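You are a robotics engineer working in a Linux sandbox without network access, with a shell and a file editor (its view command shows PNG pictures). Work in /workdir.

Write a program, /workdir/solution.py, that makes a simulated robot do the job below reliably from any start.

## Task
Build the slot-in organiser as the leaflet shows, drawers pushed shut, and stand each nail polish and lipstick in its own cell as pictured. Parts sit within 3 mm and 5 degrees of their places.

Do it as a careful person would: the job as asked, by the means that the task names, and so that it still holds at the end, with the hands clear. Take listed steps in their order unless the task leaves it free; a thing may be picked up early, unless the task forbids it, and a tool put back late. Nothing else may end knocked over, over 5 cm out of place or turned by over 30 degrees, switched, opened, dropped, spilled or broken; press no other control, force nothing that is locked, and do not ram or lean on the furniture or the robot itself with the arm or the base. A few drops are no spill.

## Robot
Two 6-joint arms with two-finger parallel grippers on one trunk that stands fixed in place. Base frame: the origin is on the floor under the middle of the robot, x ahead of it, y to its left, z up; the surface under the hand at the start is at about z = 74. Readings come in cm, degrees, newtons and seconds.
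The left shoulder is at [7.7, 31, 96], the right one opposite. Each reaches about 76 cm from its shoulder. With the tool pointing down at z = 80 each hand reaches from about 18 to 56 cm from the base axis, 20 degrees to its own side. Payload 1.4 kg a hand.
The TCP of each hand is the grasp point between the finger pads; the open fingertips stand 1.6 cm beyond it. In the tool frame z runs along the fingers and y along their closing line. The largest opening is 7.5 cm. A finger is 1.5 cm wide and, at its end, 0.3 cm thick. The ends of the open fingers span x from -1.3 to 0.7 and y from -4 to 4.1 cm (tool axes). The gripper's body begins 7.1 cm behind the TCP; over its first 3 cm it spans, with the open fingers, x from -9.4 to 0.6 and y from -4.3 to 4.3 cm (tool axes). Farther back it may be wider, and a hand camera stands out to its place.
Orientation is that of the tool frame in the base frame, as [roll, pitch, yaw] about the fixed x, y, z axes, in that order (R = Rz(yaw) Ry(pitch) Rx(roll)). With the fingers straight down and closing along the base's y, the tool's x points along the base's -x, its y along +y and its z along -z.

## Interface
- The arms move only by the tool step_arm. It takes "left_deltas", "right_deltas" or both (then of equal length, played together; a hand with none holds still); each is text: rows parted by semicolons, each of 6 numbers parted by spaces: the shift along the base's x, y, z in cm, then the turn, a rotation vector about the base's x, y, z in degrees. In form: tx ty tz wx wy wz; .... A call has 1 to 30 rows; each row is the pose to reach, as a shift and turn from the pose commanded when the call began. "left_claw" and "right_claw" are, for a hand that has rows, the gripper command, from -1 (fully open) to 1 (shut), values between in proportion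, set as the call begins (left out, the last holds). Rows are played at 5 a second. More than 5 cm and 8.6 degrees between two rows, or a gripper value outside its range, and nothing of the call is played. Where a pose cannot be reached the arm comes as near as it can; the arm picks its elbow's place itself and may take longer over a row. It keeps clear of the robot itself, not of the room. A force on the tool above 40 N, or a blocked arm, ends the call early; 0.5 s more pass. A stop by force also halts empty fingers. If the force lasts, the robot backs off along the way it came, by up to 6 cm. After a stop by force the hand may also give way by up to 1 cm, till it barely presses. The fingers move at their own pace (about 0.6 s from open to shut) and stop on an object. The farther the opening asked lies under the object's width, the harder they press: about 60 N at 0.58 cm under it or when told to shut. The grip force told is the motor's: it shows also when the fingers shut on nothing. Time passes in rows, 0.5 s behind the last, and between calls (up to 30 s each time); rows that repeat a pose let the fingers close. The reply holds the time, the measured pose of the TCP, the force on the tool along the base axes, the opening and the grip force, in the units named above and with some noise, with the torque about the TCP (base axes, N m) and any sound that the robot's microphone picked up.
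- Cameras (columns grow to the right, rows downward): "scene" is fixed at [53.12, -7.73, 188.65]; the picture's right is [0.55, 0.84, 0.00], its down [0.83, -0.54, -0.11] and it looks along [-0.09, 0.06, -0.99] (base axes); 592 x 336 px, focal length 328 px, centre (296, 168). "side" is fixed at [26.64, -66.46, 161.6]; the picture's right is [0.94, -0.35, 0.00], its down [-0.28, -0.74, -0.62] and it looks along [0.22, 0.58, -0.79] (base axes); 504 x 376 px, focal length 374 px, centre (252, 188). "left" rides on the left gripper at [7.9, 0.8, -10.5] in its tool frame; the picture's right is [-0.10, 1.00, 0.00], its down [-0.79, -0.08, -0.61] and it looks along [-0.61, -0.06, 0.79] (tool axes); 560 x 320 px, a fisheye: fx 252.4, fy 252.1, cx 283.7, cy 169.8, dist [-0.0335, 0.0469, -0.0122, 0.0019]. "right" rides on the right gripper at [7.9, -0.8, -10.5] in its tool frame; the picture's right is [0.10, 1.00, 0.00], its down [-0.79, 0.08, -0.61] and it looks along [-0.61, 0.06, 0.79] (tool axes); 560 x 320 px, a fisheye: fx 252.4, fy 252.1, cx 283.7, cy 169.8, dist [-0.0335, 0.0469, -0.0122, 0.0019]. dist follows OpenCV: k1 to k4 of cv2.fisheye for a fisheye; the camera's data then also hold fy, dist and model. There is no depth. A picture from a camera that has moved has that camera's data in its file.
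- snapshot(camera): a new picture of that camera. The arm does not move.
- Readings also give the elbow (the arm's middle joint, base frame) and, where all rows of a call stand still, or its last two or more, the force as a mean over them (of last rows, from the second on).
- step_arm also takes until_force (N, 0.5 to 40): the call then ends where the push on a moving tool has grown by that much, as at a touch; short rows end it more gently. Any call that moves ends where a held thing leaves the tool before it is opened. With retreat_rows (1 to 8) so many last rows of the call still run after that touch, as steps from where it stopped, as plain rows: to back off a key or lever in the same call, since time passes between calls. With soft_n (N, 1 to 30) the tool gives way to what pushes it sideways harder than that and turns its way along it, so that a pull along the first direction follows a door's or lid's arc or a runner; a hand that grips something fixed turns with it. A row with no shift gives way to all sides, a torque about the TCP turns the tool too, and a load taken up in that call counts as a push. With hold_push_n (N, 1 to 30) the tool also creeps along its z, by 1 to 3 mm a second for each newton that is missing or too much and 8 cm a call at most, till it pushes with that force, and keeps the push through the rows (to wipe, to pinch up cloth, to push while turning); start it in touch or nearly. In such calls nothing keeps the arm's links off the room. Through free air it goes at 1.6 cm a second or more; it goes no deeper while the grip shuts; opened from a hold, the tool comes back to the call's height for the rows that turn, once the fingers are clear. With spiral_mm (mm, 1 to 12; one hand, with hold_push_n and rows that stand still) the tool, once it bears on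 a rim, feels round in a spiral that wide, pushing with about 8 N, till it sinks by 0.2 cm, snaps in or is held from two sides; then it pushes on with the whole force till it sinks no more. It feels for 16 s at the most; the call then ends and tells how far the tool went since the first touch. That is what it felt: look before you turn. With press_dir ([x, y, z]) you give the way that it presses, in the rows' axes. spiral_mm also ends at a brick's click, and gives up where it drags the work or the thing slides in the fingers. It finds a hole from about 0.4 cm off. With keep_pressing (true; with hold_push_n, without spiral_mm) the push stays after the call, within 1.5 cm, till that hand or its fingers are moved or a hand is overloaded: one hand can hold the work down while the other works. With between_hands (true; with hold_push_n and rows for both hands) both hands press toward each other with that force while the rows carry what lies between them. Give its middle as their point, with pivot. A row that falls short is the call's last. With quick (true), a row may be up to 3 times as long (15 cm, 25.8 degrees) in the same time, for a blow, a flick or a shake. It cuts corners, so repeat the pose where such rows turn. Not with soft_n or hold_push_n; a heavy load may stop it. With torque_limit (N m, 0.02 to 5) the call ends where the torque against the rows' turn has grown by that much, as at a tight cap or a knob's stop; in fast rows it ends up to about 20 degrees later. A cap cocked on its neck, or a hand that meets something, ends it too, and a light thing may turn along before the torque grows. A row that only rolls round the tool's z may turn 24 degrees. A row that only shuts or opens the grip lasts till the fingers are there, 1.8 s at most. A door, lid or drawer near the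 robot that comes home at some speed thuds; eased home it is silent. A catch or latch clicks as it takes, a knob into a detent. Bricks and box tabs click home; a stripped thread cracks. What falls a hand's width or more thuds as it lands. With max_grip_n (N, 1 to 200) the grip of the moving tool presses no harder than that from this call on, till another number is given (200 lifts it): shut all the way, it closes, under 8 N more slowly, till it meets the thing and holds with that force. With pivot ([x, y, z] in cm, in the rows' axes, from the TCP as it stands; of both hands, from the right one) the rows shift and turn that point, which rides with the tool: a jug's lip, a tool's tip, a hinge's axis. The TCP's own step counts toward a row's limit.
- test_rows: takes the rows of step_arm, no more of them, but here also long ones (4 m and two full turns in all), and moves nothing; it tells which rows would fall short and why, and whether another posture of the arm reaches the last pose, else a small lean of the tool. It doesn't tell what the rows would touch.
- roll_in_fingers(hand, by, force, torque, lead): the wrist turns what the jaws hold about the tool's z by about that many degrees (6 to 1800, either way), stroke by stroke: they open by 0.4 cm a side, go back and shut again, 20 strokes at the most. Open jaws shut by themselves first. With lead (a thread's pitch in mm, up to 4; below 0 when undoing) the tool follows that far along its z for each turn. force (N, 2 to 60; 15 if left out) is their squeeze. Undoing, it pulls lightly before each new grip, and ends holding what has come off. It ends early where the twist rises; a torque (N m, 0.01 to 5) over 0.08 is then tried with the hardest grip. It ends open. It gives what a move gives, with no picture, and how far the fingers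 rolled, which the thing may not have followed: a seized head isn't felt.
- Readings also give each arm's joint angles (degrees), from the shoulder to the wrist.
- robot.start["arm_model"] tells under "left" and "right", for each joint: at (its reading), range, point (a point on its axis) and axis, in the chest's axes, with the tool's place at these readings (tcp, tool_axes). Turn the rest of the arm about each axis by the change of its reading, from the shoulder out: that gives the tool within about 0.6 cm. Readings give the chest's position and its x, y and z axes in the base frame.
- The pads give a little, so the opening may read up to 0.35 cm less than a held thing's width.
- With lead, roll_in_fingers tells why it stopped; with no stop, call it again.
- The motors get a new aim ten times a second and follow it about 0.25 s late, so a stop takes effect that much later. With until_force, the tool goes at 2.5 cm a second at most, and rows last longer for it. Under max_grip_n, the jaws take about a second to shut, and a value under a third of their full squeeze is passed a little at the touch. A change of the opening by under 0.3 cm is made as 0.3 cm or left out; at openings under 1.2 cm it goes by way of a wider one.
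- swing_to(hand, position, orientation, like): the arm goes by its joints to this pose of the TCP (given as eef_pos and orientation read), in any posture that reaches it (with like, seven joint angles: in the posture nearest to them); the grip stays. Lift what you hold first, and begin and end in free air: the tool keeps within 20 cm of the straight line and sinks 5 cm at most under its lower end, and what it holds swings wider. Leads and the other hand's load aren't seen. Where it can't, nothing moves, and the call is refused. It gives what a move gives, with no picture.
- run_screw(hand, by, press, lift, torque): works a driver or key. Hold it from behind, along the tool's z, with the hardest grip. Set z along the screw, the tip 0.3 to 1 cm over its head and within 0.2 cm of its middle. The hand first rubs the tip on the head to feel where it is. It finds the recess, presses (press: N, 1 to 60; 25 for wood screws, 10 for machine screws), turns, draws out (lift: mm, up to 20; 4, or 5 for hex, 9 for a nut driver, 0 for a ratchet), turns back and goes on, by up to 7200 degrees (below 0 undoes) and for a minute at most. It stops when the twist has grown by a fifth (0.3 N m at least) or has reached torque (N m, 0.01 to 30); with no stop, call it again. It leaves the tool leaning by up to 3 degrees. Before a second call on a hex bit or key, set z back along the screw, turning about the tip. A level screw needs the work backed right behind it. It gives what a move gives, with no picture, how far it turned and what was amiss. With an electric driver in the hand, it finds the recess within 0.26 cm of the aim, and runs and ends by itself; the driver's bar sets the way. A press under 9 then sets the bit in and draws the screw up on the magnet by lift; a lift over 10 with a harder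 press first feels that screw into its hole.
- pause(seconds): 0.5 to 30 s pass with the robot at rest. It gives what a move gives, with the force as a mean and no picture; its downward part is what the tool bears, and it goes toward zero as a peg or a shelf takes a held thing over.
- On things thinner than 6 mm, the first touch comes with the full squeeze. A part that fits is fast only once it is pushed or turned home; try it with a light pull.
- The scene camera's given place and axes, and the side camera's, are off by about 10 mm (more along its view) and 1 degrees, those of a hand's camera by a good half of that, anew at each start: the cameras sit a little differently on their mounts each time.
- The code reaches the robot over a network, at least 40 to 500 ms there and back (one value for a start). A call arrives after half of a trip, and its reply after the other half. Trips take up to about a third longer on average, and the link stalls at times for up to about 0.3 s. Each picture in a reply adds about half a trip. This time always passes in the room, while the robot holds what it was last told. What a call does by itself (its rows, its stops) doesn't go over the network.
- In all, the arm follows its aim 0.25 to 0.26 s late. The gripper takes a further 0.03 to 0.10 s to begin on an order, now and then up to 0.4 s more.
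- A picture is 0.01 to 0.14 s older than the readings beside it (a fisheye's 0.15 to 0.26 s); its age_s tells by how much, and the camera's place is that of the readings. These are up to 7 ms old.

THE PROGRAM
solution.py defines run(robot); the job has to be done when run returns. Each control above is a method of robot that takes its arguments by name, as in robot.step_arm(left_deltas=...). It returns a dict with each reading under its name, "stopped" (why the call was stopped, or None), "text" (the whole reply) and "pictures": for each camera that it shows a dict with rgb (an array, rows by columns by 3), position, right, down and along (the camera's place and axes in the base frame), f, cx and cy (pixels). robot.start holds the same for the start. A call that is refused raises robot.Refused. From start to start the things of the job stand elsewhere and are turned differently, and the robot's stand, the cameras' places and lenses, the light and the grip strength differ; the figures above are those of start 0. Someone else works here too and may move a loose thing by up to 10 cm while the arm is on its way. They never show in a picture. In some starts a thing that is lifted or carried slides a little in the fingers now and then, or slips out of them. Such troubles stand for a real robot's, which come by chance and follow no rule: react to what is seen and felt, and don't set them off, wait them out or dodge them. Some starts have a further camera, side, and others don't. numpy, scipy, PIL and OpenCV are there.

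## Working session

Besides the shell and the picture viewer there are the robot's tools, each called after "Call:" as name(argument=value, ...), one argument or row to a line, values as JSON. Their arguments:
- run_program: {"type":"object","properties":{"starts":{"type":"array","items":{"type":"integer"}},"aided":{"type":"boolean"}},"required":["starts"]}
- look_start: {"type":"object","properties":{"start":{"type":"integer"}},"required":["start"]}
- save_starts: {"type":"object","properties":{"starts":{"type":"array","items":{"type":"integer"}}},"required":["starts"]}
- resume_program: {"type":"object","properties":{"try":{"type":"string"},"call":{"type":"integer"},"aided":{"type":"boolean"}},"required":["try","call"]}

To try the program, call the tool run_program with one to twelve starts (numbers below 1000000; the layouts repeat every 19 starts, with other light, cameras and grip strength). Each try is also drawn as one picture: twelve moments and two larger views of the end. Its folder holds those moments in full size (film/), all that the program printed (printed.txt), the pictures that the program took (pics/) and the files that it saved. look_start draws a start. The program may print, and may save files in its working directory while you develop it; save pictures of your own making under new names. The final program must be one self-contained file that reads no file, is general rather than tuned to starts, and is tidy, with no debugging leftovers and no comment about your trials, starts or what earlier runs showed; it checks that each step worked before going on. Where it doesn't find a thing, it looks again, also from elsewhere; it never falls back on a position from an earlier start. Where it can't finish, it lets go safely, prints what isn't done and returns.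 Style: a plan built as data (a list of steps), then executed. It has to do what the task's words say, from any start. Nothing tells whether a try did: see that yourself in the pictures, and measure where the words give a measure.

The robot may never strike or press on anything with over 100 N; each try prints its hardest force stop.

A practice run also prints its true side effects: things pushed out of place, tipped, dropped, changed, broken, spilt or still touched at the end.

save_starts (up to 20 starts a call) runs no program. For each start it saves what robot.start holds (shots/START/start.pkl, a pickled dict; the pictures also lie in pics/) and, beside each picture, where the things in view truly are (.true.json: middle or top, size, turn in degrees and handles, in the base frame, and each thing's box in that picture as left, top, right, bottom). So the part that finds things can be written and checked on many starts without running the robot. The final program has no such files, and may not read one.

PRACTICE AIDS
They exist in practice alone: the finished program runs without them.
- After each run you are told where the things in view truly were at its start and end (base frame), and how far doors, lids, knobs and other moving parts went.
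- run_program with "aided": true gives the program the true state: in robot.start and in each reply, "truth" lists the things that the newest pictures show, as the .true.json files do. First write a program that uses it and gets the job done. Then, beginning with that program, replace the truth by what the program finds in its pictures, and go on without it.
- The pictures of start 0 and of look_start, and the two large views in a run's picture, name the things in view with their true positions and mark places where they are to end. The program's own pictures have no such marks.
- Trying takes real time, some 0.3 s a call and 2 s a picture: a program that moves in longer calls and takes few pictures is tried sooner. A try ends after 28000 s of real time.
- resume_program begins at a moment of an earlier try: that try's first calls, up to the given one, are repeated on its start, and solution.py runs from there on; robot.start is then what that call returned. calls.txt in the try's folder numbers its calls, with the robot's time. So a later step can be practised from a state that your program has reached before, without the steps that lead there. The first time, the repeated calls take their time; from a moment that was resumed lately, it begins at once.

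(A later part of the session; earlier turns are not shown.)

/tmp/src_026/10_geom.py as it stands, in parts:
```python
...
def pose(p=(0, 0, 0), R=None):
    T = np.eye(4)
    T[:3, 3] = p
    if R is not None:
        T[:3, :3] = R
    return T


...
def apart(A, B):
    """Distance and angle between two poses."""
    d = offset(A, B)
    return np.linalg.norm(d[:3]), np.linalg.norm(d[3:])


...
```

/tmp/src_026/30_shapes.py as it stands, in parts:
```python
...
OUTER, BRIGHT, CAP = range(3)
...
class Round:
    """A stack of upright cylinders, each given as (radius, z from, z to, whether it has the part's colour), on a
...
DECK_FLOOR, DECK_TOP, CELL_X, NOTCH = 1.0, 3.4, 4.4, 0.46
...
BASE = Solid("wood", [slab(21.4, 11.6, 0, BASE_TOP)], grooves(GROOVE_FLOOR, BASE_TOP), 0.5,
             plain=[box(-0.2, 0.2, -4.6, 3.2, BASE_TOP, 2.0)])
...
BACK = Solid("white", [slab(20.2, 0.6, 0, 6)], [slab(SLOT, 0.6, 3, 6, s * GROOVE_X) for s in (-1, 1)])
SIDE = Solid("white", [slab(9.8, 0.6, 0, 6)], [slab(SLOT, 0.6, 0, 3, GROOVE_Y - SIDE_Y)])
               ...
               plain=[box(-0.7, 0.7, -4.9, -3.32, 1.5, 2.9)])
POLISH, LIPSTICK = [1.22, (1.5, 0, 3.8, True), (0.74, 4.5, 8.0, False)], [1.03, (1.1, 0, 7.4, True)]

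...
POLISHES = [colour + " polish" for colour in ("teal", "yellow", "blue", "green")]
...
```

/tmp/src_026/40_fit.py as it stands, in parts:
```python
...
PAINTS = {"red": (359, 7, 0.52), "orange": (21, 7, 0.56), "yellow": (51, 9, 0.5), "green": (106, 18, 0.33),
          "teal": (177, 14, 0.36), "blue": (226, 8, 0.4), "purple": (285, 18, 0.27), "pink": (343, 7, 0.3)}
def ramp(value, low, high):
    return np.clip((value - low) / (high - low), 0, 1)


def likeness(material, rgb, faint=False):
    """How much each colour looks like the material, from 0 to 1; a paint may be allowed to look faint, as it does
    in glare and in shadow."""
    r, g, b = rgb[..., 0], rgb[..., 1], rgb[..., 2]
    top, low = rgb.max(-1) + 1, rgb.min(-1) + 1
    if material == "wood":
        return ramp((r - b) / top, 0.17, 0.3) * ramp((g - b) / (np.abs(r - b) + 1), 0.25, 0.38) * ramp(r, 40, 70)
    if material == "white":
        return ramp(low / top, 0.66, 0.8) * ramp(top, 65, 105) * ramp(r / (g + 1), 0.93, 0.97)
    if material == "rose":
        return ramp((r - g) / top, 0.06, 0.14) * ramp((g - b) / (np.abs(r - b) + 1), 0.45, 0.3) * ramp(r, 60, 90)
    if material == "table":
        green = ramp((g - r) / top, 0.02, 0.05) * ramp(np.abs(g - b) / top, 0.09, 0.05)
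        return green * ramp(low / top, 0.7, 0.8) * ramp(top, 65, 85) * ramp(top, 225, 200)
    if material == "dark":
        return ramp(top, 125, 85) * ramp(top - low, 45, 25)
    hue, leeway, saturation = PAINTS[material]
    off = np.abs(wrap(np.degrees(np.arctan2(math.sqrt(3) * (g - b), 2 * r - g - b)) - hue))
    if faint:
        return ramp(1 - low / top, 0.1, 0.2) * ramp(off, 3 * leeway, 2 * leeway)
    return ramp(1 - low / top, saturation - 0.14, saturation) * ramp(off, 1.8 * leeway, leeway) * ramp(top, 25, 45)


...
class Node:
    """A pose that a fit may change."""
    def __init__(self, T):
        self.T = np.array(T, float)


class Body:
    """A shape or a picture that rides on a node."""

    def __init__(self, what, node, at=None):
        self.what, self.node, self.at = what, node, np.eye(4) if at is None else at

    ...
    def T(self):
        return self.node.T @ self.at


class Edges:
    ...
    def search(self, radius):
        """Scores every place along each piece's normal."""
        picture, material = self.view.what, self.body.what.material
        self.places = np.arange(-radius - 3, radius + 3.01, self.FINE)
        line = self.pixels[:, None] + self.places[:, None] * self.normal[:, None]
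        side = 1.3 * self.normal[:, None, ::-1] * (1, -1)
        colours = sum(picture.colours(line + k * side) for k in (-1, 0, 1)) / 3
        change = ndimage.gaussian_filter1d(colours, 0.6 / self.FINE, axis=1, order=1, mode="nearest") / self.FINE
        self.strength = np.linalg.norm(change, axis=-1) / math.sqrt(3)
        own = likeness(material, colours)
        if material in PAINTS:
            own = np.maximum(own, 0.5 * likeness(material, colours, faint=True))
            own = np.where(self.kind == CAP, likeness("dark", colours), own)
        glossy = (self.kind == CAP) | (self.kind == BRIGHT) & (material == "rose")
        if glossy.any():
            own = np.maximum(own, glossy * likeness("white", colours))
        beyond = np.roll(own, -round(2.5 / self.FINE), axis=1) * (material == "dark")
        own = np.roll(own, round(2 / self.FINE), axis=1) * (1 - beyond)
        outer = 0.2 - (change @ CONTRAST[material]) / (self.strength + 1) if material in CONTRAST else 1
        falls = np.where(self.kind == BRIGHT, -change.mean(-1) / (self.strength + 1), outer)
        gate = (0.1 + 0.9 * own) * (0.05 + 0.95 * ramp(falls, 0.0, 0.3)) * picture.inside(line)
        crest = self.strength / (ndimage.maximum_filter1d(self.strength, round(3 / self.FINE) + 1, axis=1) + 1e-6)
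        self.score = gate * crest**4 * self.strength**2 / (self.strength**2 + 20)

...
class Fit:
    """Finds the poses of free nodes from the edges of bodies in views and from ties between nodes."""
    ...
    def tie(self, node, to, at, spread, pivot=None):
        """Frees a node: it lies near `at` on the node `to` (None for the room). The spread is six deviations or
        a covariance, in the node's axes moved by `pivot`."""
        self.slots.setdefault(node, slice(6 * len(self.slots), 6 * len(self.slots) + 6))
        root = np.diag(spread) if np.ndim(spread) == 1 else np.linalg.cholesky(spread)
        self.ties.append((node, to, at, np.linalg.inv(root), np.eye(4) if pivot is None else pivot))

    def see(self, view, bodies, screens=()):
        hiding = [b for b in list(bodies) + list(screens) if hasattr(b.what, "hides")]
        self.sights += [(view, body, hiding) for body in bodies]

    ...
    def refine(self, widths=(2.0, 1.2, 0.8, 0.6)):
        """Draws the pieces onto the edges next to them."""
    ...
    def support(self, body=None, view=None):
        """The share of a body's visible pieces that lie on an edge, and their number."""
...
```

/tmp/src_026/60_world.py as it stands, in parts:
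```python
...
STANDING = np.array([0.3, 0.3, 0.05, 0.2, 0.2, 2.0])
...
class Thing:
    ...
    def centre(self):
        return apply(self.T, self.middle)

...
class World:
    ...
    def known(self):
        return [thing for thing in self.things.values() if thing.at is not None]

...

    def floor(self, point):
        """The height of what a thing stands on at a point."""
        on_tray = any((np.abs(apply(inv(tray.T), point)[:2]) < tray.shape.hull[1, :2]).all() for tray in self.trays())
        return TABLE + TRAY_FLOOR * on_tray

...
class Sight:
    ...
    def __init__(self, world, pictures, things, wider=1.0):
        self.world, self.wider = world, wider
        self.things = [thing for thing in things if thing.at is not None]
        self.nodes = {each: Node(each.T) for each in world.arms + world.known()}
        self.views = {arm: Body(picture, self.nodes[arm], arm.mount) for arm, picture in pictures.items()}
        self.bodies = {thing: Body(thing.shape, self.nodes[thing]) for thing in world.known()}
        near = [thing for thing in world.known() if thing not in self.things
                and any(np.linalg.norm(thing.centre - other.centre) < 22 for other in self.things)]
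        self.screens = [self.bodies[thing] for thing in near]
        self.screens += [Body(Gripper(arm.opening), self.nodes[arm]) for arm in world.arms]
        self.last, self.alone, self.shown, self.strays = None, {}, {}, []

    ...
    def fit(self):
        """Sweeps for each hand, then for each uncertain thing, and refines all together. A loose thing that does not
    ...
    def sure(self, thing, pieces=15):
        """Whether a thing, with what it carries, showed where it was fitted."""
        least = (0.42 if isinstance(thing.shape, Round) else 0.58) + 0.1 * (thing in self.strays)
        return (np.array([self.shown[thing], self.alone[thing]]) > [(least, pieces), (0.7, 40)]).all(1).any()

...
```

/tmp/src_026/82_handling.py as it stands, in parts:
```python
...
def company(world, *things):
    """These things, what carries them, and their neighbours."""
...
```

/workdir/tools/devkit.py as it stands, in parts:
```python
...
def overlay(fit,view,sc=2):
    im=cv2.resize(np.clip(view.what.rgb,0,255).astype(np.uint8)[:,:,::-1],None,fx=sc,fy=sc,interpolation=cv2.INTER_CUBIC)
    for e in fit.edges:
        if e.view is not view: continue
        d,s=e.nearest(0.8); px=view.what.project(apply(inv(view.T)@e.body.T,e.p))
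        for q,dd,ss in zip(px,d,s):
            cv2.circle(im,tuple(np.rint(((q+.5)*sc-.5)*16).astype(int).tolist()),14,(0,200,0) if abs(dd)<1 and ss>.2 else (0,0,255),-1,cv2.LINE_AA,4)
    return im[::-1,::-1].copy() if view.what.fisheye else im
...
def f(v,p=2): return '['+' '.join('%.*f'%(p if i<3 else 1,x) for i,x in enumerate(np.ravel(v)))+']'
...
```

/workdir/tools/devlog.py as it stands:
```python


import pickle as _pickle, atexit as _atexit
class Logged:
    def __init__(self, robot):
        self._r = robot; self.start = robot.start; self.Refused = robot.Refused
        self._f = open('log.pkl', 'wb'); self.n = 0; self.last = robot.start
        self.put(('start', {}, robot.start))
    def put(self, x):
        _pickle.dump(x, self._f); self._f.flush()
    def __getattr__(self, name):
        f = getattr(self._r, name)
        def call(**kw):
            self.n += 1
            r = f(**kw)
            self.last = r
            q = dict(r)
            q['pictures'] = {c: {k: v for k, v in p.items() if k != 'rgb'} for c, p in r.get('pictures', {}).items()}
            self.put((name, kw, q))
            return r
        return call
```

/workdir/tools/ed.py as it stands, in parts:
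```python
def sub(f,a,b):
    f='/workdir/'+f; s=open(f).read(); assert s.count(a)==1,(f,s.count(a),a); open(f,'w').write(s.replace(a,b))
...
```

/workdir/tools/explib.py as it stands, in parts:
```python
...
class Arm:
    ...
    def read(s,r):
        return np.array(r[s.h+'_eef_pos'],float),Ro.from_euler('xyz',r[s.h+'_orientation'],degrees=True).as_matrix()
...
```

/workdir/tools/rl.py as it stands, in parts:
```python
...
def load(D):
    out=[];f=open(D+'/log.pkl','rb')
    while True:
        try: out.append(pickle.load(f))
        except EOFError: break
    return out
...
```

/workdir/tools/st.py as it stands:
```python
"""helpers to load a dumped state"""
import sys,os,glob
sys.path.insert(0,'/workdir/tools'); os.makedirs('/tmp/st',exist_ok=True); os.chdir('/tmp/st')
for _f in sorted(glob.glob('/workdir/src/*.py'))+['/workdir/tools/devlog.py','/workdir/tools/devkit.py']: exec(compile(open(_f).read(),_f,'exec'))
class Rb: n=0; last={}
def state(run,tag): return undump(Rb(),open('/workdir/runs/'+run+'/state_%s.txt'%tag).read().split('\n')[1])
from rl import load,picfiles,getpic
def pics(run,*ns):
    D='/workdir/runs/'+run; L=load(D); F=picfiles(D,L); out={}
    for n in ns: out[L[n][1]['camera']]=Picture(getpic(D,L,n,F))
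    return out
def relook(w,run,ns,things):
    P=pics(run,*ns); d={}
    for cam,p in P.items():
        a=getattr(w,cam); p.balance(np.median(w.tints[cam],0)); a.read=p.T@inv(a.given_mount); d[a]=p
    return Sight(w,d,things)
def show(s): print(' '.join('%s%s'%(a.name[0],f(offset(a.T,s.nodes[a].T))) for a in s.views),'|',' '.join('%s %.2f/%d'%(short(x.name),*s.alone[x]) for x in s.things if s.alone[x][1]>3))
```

View /workdir/v/a.png

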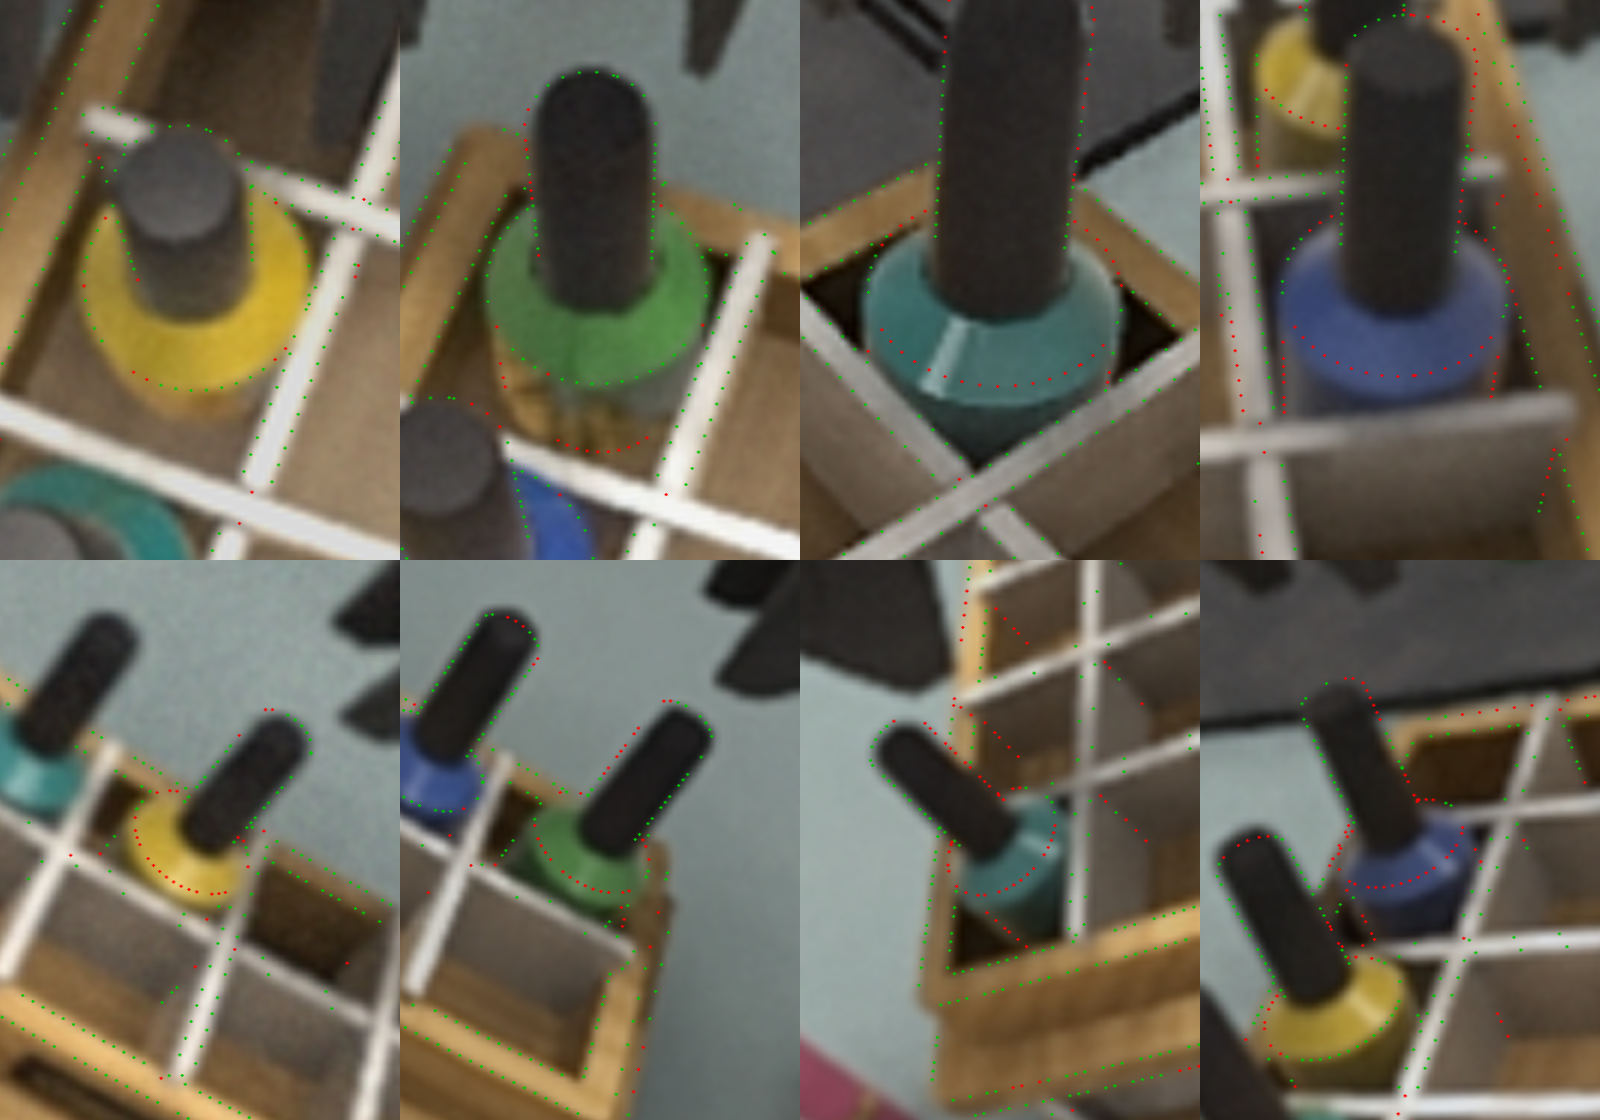

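```bash
cd /workdir && cat > /tmp/pz2.py <<'E'
exec(open('/workdir/tools/st.py').read())
cases=[]
for run in ('026_start2','026_start6','026_start9','026_start4','026_start18'):
  for tag,name in zip(('18','19','20','21'),POLISHES):
    w=state(run,tag); n=int(open('/workdir/runs/%s/state_%s.txt'%(run,tag)).read().split('\n')[0])
    x=w[name]; x.at=pose(np.r_[x.at[:2,3],DECK_FLOOR]); x.spread=np.array([.2,.2,.001,.01,.01,.01])
    try: s=relook(w,run,(n-1,n),company(w,x,w['deck'])).fit()
    except Exception as e: continue
    cases.append((s,x))
print(len(cases))
def score(P,free=False):
    out=[]
    for s,x in cases:
        sh=Round(x.shape.material,*P); node=Node(s.nodes[x].T); fit=Fit(); fit.tie(node,None,node.T,[.2,.2,.4 if free else .001,.01,.01,.01])
        scr=[b for t,b in s.bodies.items() if t is not x and t in s.things]+s.screens
        for v in s.views.values(): fit.see(v,[Body(sh,node)],scr)
        fit.refine(); out.append((fit.support()[0],node.T[2,3]-s.nodes[x].T[2,3]))
    return np.mean(out,0).round(3)
for z in (3.2,3.3,3.4,3.5,3.6): print('rim',z,score([1.22,(1.5,0,z,True),(0.74,4.5,8.0,False)]))
for z in (7.8,7.9,8.0): print('top',z,score([1.22,(1.5,0,3.4,True),(0.74,4.5,z,False)]))
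for r in (.68,.71,.74): print('cap r',r,score([1.22,(1.5,0,3.4,True),(r,4.5,7.9,False)]))
for r in (1.44,1.47,1.5,1.53): print('r',r,score([1.22,(r,0,3.4,True),(.72,4.5,7.9,False)]))
print(score([1.22,(1.5,0,3.4,True),(.72,4.5,7.9,False)],True))
E
python3 /tmp/pz2.py
```

```text
20
rim 3.2 [ 0.66 -0.  ]
rim 3.3 [ 0.7 -0. ]
rim 3.4 [0.72 0.  ]
rim 3.5 [0.72 0.  ]
rim 3.6 [0.7 0. ]
top 7.8 [0.77 0.  ]
top 7.9 [0.76 0.  ]
top 8.0 [0.72 0.  ]
cap r 0.68 [0.79 0.  ]
cap r 0.71 [0.8 0. ]
cap r 0.74 [0.76 0.  ]
r 1.44 [0.69 0.  ]
r 1.47 [0.74 0.  ]
r 1.5 [0.79 0.  ]
r 1.53 [0.83 0.  ]
[ 0.8  -0.02]
```

```bash
cd /workdir && cat tools/ed.py | head -20; python3 - <<'E'
exec(open('tools/ed.py').read())
sub('src/30_shapes.py','(1.5, 0, 3.8, True), (0.74, 4.5, 8.0, False)]','(1.53, 0, 3.45, True), (0.71, 4.5, 7.85, False)]')
E
cat > /tmp/sh.py <<'E'
exec(open('/workdir/tools/st.py').read())
cases=[]
for run,tag in [('026_start14','f7_0'),('026_start14','f7_1'),('026_start14','f7_2'),('026_start4','f7_0'),('026_start6','f7_0'),('026_start15','f7_0')]:
    try: w=state(run,tag)
    except FileNotFoundError: print('no',run,tag); continue
    n=int(open('/workdir/runs/%s/state_%s.txt'%(run,tag)).read().split('\n')[0])
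    L=load('/workdir/runs/'+run); ns=[k for k in (n-1,n) if L[k][0]=='snapshot']
    s=relook(w,run,ns,company(w,w['deck'],w['base'])).fit(); print(run,n,end=' '); show(s); print('   shown',np.round(s.shown[w['base']],2),s.sure(w['base'],8))
    cases.append(np.vstack([overlay(s.last,v,2) for v in list(s.views.values())[-1:]]))
cv2.imwrite('/workdir/v/a.png',np.vstack([np.hstack(cases[0:2]),np.hstack(cases[2:4]),np.hstack(cases[-2:])]))
E
python3 /tmp/sh.py
```

```text
def sub(f,a,b):
    f='/workdir/'+f; s=open(f).read(); assert s.count(a)==1,(f,s.count(a),a); open(f,'w').write(s.replace(a,b))
def between(f,a,b,new):
    """replaces from the start of a up to the start of b (b=None: end)"""
    f='/workdir/'+f; s=open(f).read(); assert s.count(a)==1,(f,s.count(a),a); i=s.index(a); j=len(s) if b is None else s.index(b,i+1)
    open(f,'w').write(s[:i]+new+s[j:])
026_start14 218 r[-0.01 0.01 -0.01 0.0 0.1 -0.0] l[0.01 -0.02 -0.03 -0.1 -0.0 0.0] | dec 0.86/409 bas 0.61/64 bacpan 0.49/17 lefsid 0.16/55 rigsid 0.00/4 redlip 0.84/55 rac 0.81/18
   shown [  0.4  141.93] False
026_start14 225 r[-0.03 0.01 0.00 0.0 -0.2 0.1] l[0.04 -0.11 0.04 -0.5 -0.3 -0.1] | dec 0.89/471 bas 0.34/103 bacpan 0.36/46 lefsid 0.06/46 redlip 0.86/43 rac 0.32/35
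   shown [  0.28 199.92] False
026_start14 237 r[-0.00 0.01 0.00 0.1 0.1 0.0] l[0.01 -0.03 -0.00 -0.1 -0.1 -0.0] | dec 0.92/450 bas 0.69/105 bacpan 0.40/71 lefsid 0.25/56 redlip 0.93/28 rac 0.70/31
   shown [  0.49 236.  ] False
026_start4 214 r[-0.01 0.01 0.01 0.0 -0.0 -0.0] l[-0.03 -0.01 -0.05 0.0 0.1 -0.0] | dec 0.87/369 bas 0.43/65 bacpan 0.35/15 lefsid 0.71/8 rac 0.79/43 pinlip 0.98/30 rigdiv 0.89/25
   shown [ 0.44 88.5 ] False
026_start6 222 r[-0.01 -0.00 0.02 0.1 0.1 0.0] | dec 0.88/270 bas 0.44/15 rigsid 0.63/7
   shown [ 0.5 23. ] False
026_start15 309 r[-0.01 0.00 -0.00 -0.0 0.0 0.0] l[-0.00 -0.02 0.00 -0.0 0.0 -0.0] | dec 0.80/337 bas 0.49/106 lefsid 0.55/15 rigsid 0.44/9 oralip 0.98/27 rac 0.83/70 pinlip 0.90/44
   shown [  0.49 132.5 ] False
```

View /workdir/v/a.png

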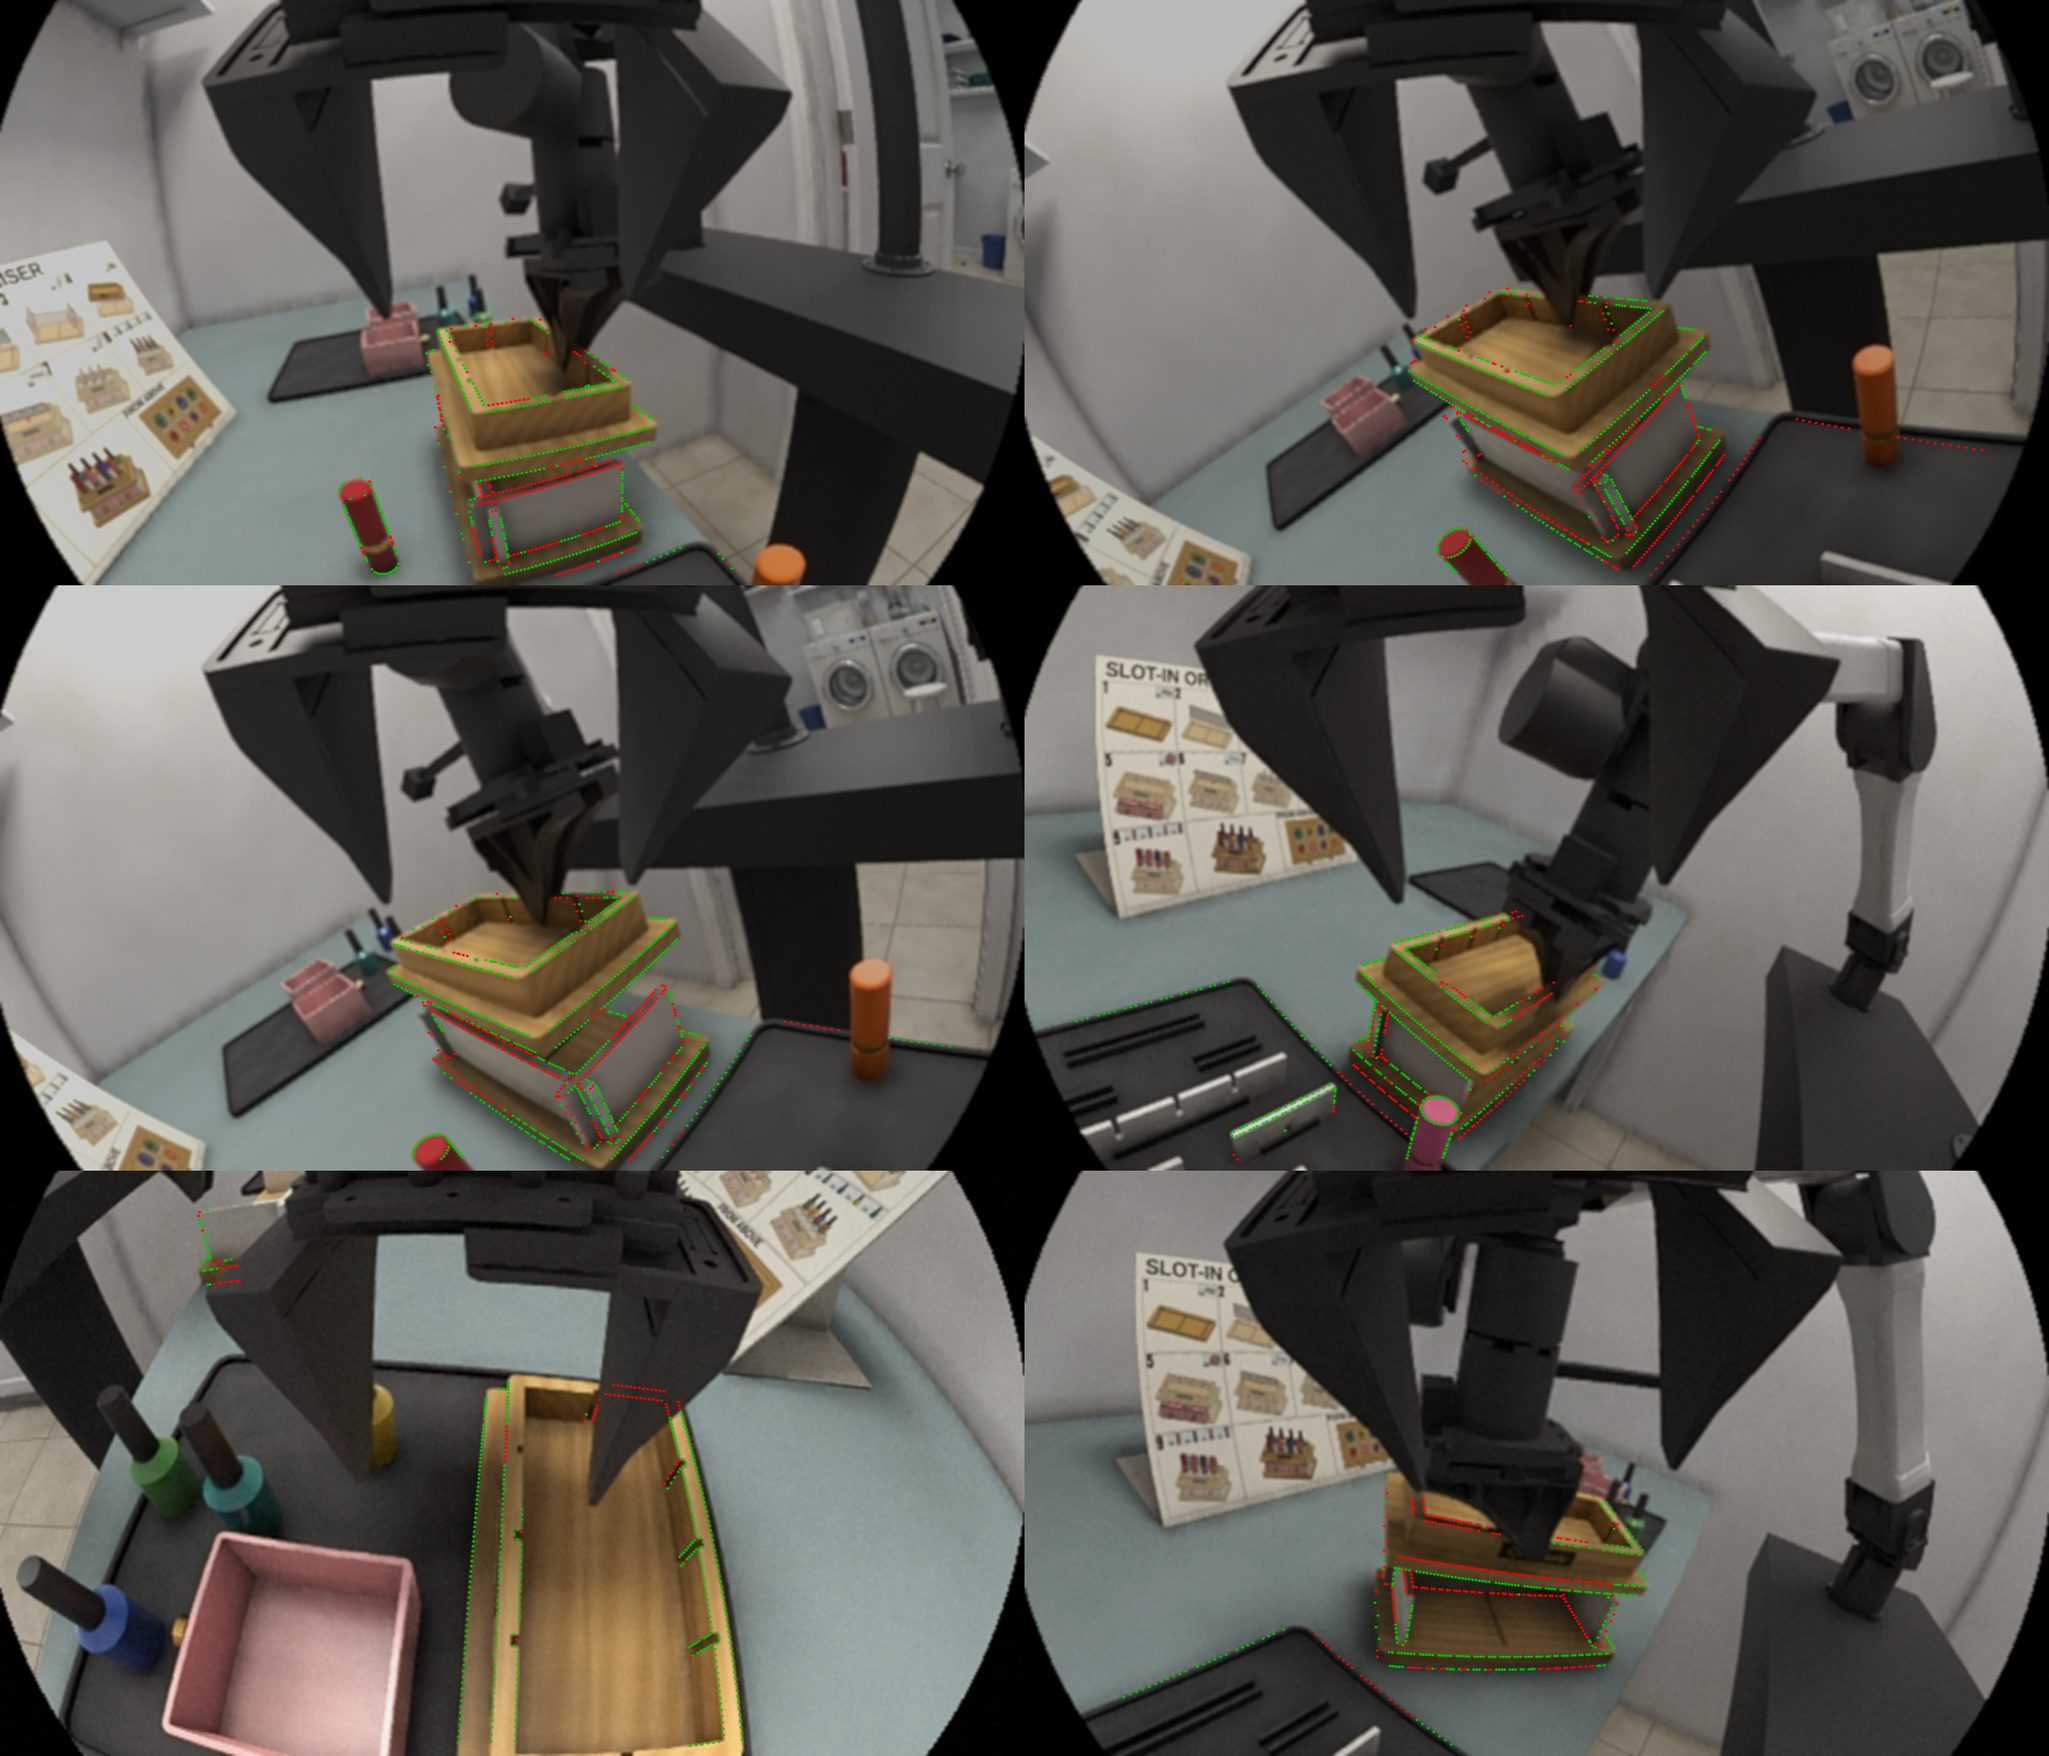

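```bash
cd /workdir && sed -n 1,98p src/30_shapes.py
```

```text
# ----------------------------------------------------------------------------------------------
# Shapes of the parts. Each part's origin is the middle of its underside; x runs along it.
# ----------------------------------------------------------------------------------------------


# Kinds of edge: against whatever lies behind, round a face that is brighter than what adjoins it, round a black cap.
OUTER, BRIGHT, CAP = range(3)


def box(x0, x1, y0, y1, z0, z1):
    return np.array([[min(x0, x1), min(y0, y1), min(z0, z1)], [max(x0, x1), max(y0, y1), max(z0, z1)]], float)


def slab(length, width, z0, z1, x=0.0, y=0.0):
    return box(x - length / 2, x + length / 2, y - width / 2, y + width / 2, z0, z1)


def corners(b):
    return np.array(list(itertools.product(*b.T)))


class Solid:
    """Boxes with boxes cut out of them; knows its outer edges as short pieces, and what it hides."""

    def __init__(self, material, boxes, cuts=(), rounded=0.0, plain=(), spacing=0.25):
        self.material = material
        self.skin = np.vstack([corners(b) for b in boxes])
        every = np.array(list(boxes) + list(cuts))
        grid = [np.unique(every[:, :, a].round(4)) for a in range(3)]
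        middles = np.stack(np.meshgrid(*[(g[1:] + g[:-1]) / 2 for g in grid], indexing="ij"), -1)
        full = np.zeros(middles.shape[:3], bool)
        for index, b in enumerate(every):
            full[((middles > b[0]) & (middles < b[1])).all(-1)] = index < len(boxes)
        self.boxes = np.array(list(self._merged(grid, full)) + list(plain))
        self.hull = np.array([self.boxes[:, 0].min(0), self.boxes[:, 1].max(0)])
        pieces = np.concatenate(list(self._edges(grid, np.pad(full, 1), spacing)))
        for b in boxes if rounded else ():
            off = np.abs(np.abs(pieces[:, :2] - b[:, :2].mean(0)) - (b[1, :2] - b[0, :2]) / 2)
            level = (pieces[:, 2] > b[0, 2] - 1e-3) & (pieces[:, 2] < b[1, 2] + 1e-3)
            pieces = pieces[~((off < rounded).all(1) & level)]
        if material == "dark":
            pieces = pieces[(np.abs(pieces[:, :2]) > self.hull[1, :2] - 0.01).any(1)]
        self.pieces = pieces

    @staticmethod
    def _merged(grid, full):
        left = full.copy()
        while left.any():
            low = np.argwhere(left)[0]
            high = low + 1
            for a in range(3):
                while high[a] < full.shape[a]:
                    wider = high + (np.arange(3) == a)
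                    if not full[tuple(map(slice, low, wider))].all():
                        break
                    high = wider
            left[tuple(map(slice, low, high))] = False
            yield [[grid[a][low[a]] for a in range(3)], [grid[a][high[a]] for a in range(3)]]

    @staticmethod
    def _edges(grid, full, spacing):
        axes = np.eye(3)
        for a, b, c in ((0, 1, 2), (1, 2, 0), (2, 0, 1)):
            cells = full.transpose(a, b, c)
            for j, k, db, dc in itertools.product(range(len(grid[b])), range(len(grid[c])), (0, 1), (0, 1)):
                round_line = cells[1:-1, j:j + 2, k:k + 2]
                runs, _ = ndimage.label((round_line.sum((1, 2)) == 1) & round_line[:, db, dc])
                for (run,) in ndimage.find_objects(runs):
                    start, end = grid[a][run.start], grid[a][run.stop]
                    count = max(1, round((end - start - 0.2) / spacing))
                    along = start + 0.1 + (np.arange(count) + 0.5) / count * (end - start - 0.2)
                    points = along[:, None] * axes[a] + grid[b][j] * axes[b] + grid[c][k] * axes[c]
                    rest = np.r_[axes[a], (1 - 2 * db) * axes[b], (1 - 2 * dc) * axes[c]]
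                    yield np.c_[points, np.tile(rest, (count, 1))]

    def outline(self, eye):
        """Edge pieces facing the eye: points, directions, outward directions, ways into the brighter face, kinds."""
        p, t, n1, n2 = np.split(self.pieces, 4, axis=1)
        sight = unit(eye - p)
        c1, c2 = (n1 * sight).sum(1), (n2 * sight).sum(1)
        first = np.where((c1 > 0) & (c2 > 0), n1[:, 2] + 0.1 * c1 > n2[:, 2] + 0.1 * c2, c1 > c2)
        inward = -np.where(first[:, None], n2, n1)
        crease = (c1 > 0) & (c2 > 0)
        keep = (np.maximum(c1, c2) > 0) & ~(crease & (np.abs(t[:, 2]) > 0.5) & (np.minimum(c1, c2) < 0.15))
        keep &= ~crease | (self.material != "dark")
        bright = crease | (self.material in ("white", "rose")) & (np.where(first, n1[:, 2], n2[:, 2]) > 0.5)
        return p[keep], t[keep], (n1 + n2)[keep], inward[keep], np.where(bright, BRIGHT, OUTER)[keep]

    def hides(self, eye, points):
        """Which points lie behind the part as seen from the eye (all in the part's axes)."""
        way = points - eye
        way = 1 / np.where(np.abs(way) < 1e-9, 1e-9, way)
        hidden = self._hit(self.hull[None], eye, way)
        if hidden.any():
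            hidden[hidden] = self._hit(self.boxes, eye, way[hidden])
        return hidden

    @staticmethod
```

```bash
cd /workdir && python3 - <<'E'
exec(open('tools/ed.py').read())
F='src/40_fit.py'
sub(F,'''    """How much each colour looks like the material, from 0 to 1; a paint may be allowed to look faint, as it does
    in glare and in shadow."""''','''    """How much each colour looks like the material, from 0 to 1; it may be allowed to look faint, as it does in
    glare and in shade."""''')
sub(F,'''0.25, 0.38) * ramp(r, 40, 70)''','''0.25, 0.38) * ramp(r + 40 * faint, 40, 70)''')
sub(F,'''        return ramp(low / top, 0.66, 0.8) * ramp(top, 65, 105) * ramp(r / (g + 1), 0.93, 0.97)''',
'''        return ramp(low / top + 0.08 * faint, 0.66, 0.8) * ramp(top + 40 * faint, 65, 105) * ramp(r / (g + 1), 0.93, 0.97)''')
sub(F,'''    def __init__(self, what, node, at=None):
        self.what, self.node, self.at = what, node, np.eye(4) if at is None else at''','''    def __init__(self, what, node, at=None, shaded=False):
        self.what, self.node, self.at, self.shaded = what, node, np.eye(4) if at is None else at, shaded''')
sub(F,'''        own = likeness(material, colours)
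        if material in PAINTS:''','''        own = likeness(material, colours, faint=self.body.shaded)
        if material in PAINTS:''')
sub(F,'''        falls = np.where(self.kind == BRIGHT, -change.mean(-1) / (self.strength + 1), outer)
''','''        falls = np.where(self.kind == BRIGHT, -change.mean(-1) / (self.strength + 1), outer)
        if self.body.shaded:
            falls = np.where((self.kind == BRIGHT) & (material == "wood"), falls, outer)
''')
sub(F,'''(self.strength**2 + 20)''','''(self.strength**2 + (8 if self.body.shaded else 20))''')
F='src/60_world.py'
sub(F,'''        self.bodies = {thing: Body(thing.shape, self.nodes[thing]) for thing in world.known()}
''','''        self.bodies = {thing: Body(thing.shape, self.nodes[thing], shaded=world.shaded(thing)) for thing in world.known()}
''')
sub(F,'''    def floor(self, point):''','''    def shaded(self, thing):
        """Whether a thing is the base or a panel under the deck."""
        deck = self["deck"]
        below = thing.shape in (BASE, BACK, SIDE) and deck.at is not None and deck.centre[2] > thing.centre[2] + 2
        return below and np.linalg.norm(deck.centre - thing.centre) < 14

    def floor(self, point):''')
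E
cat >> /tmp/sh.py <<'E'
print('control')
for run,tag in [('026_start14','f7_0'),('026_start14','f7_1'),('026_start14','f7_2'),('026_start4','f7_0'),('026_start15','f7_0')]:
  out=[]
  for d in [(1.5,0,0),(0,1.5,0),(3,3,0),(-5,2,0),(0,-7,0)]:
    w=state(run,tag); n=int(open('/workdir/runs/%s/state_%s.txt'%(run,tag)).read().split('\n')[0])
    L=load('/workdir/runs/'+run); ns=[k for k in (n-1,n) if L[k][0]=='snapshot']
    T0=w['base'].at; w['base'].at=T0@pose(d); w['base'].spread=STANDING
    s=relook(w,run,ns,company(w,w['deck'],w['base'])).fit(); out.append('%.2f(%.1f)'%(s.shown[w['base']][0],apart(T0,s.nodes[w['base']].T)[0]))
  print(run,tag,*out)
E
python3 /tmp/sh.py
```

```text
026_start14 218 r[-0.03 0.02 -0.02 0.0 0.1 0.0] l[0.02 -0.02 -0.04 -0.0 -0.0 0.1] | dec 0.86/409 bas 0.74/64 bacpan 0.83/17 lefsid 0.80/55 rigsid 0.49/4 redlip 0.84/55 rac 0.81/18
   shown [  0.77 141.35] True
026_start14 225 r[-0.03 0.01 0.01 0.0 -0.1 0.1] l[0.06 -0.15 0.06 -0.7 -0.4 -0.1] | dec 0.89/471 bas 0.71/102 bacpan 0.66/47 lefsid 0.62/44 redlip 0.85/43 rac 0.32/35
   shown [  0.67 197.46] True
026_start14 237 r[-0.00 0.02 0.00 0.1 0.1 0.0] l[0.02 -0.03 -0.01 -0.1 -0.1 -0.0] | dec 0.92/450 bas 0.73/105 bacpan 0.85/71 lefsid 0.85/56 redlip 0.93/28 rac 0.70/31
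   shown [  0.8  236.44] True
026_start4 214 r[-0.02 0.01 0.01 0.0 -0.0 -0.0] l[-0.04 -0.00 -0.06 -0.0 0.2 -0.0] | dec 0.87/369 bas 0.63/65 bacpan 0.64/15 lefsid 0.97/8 rac 0.79/43 pinlip 0.98/30 rigdiv 0.89/25
   shown [ 0.66 89.  ] True
026_start6 222 r[-0.01 -0.00 0.02 0.1 0.1 0.0] | dec 0.88/270 bas 0.44/15 rigsid 0.63/7
   shown [ 0.5 23. ] False
026_start15 309 r[-0.00 0.01 0.00 0.0 0.0 0.0] l[0.01 -0.02 -0.00 -0.1 -0.0 0.0] | dec 0.81/337 bas 0.84/106 lefsid 0.94/15 rigsid 0.56/9 oralip 0.98/27 rac 0.83/70 pinlip 0.90/44
   shown [  0.83 132.5 ] True
control
026_start14 f7_0 0.78(0.3) 0.73(0.4) 0.79(0.1) 0.26(4.6) 0.19(7.1)
026_start14 f7_1 0.68(0.8) 0.68(0.6) 0.29(3.0) 0.27(1.9) 0.13(6.6)
026_start14 f7_2 0.80(0.3) 0.80(0.4) 0.78(0.3) 0.51(0.3) 0.20(5.8)
026_start4 f7_0 0.71(0.6) 0.68(0.8) 0.53(7.7) 0.11(4.4) 0.09(7.0)
026_start15 f7_0 0.83(0.1) 0.85(0.4) 0.82(0.1) 0.39(4.8) 0.17(6.5)
```

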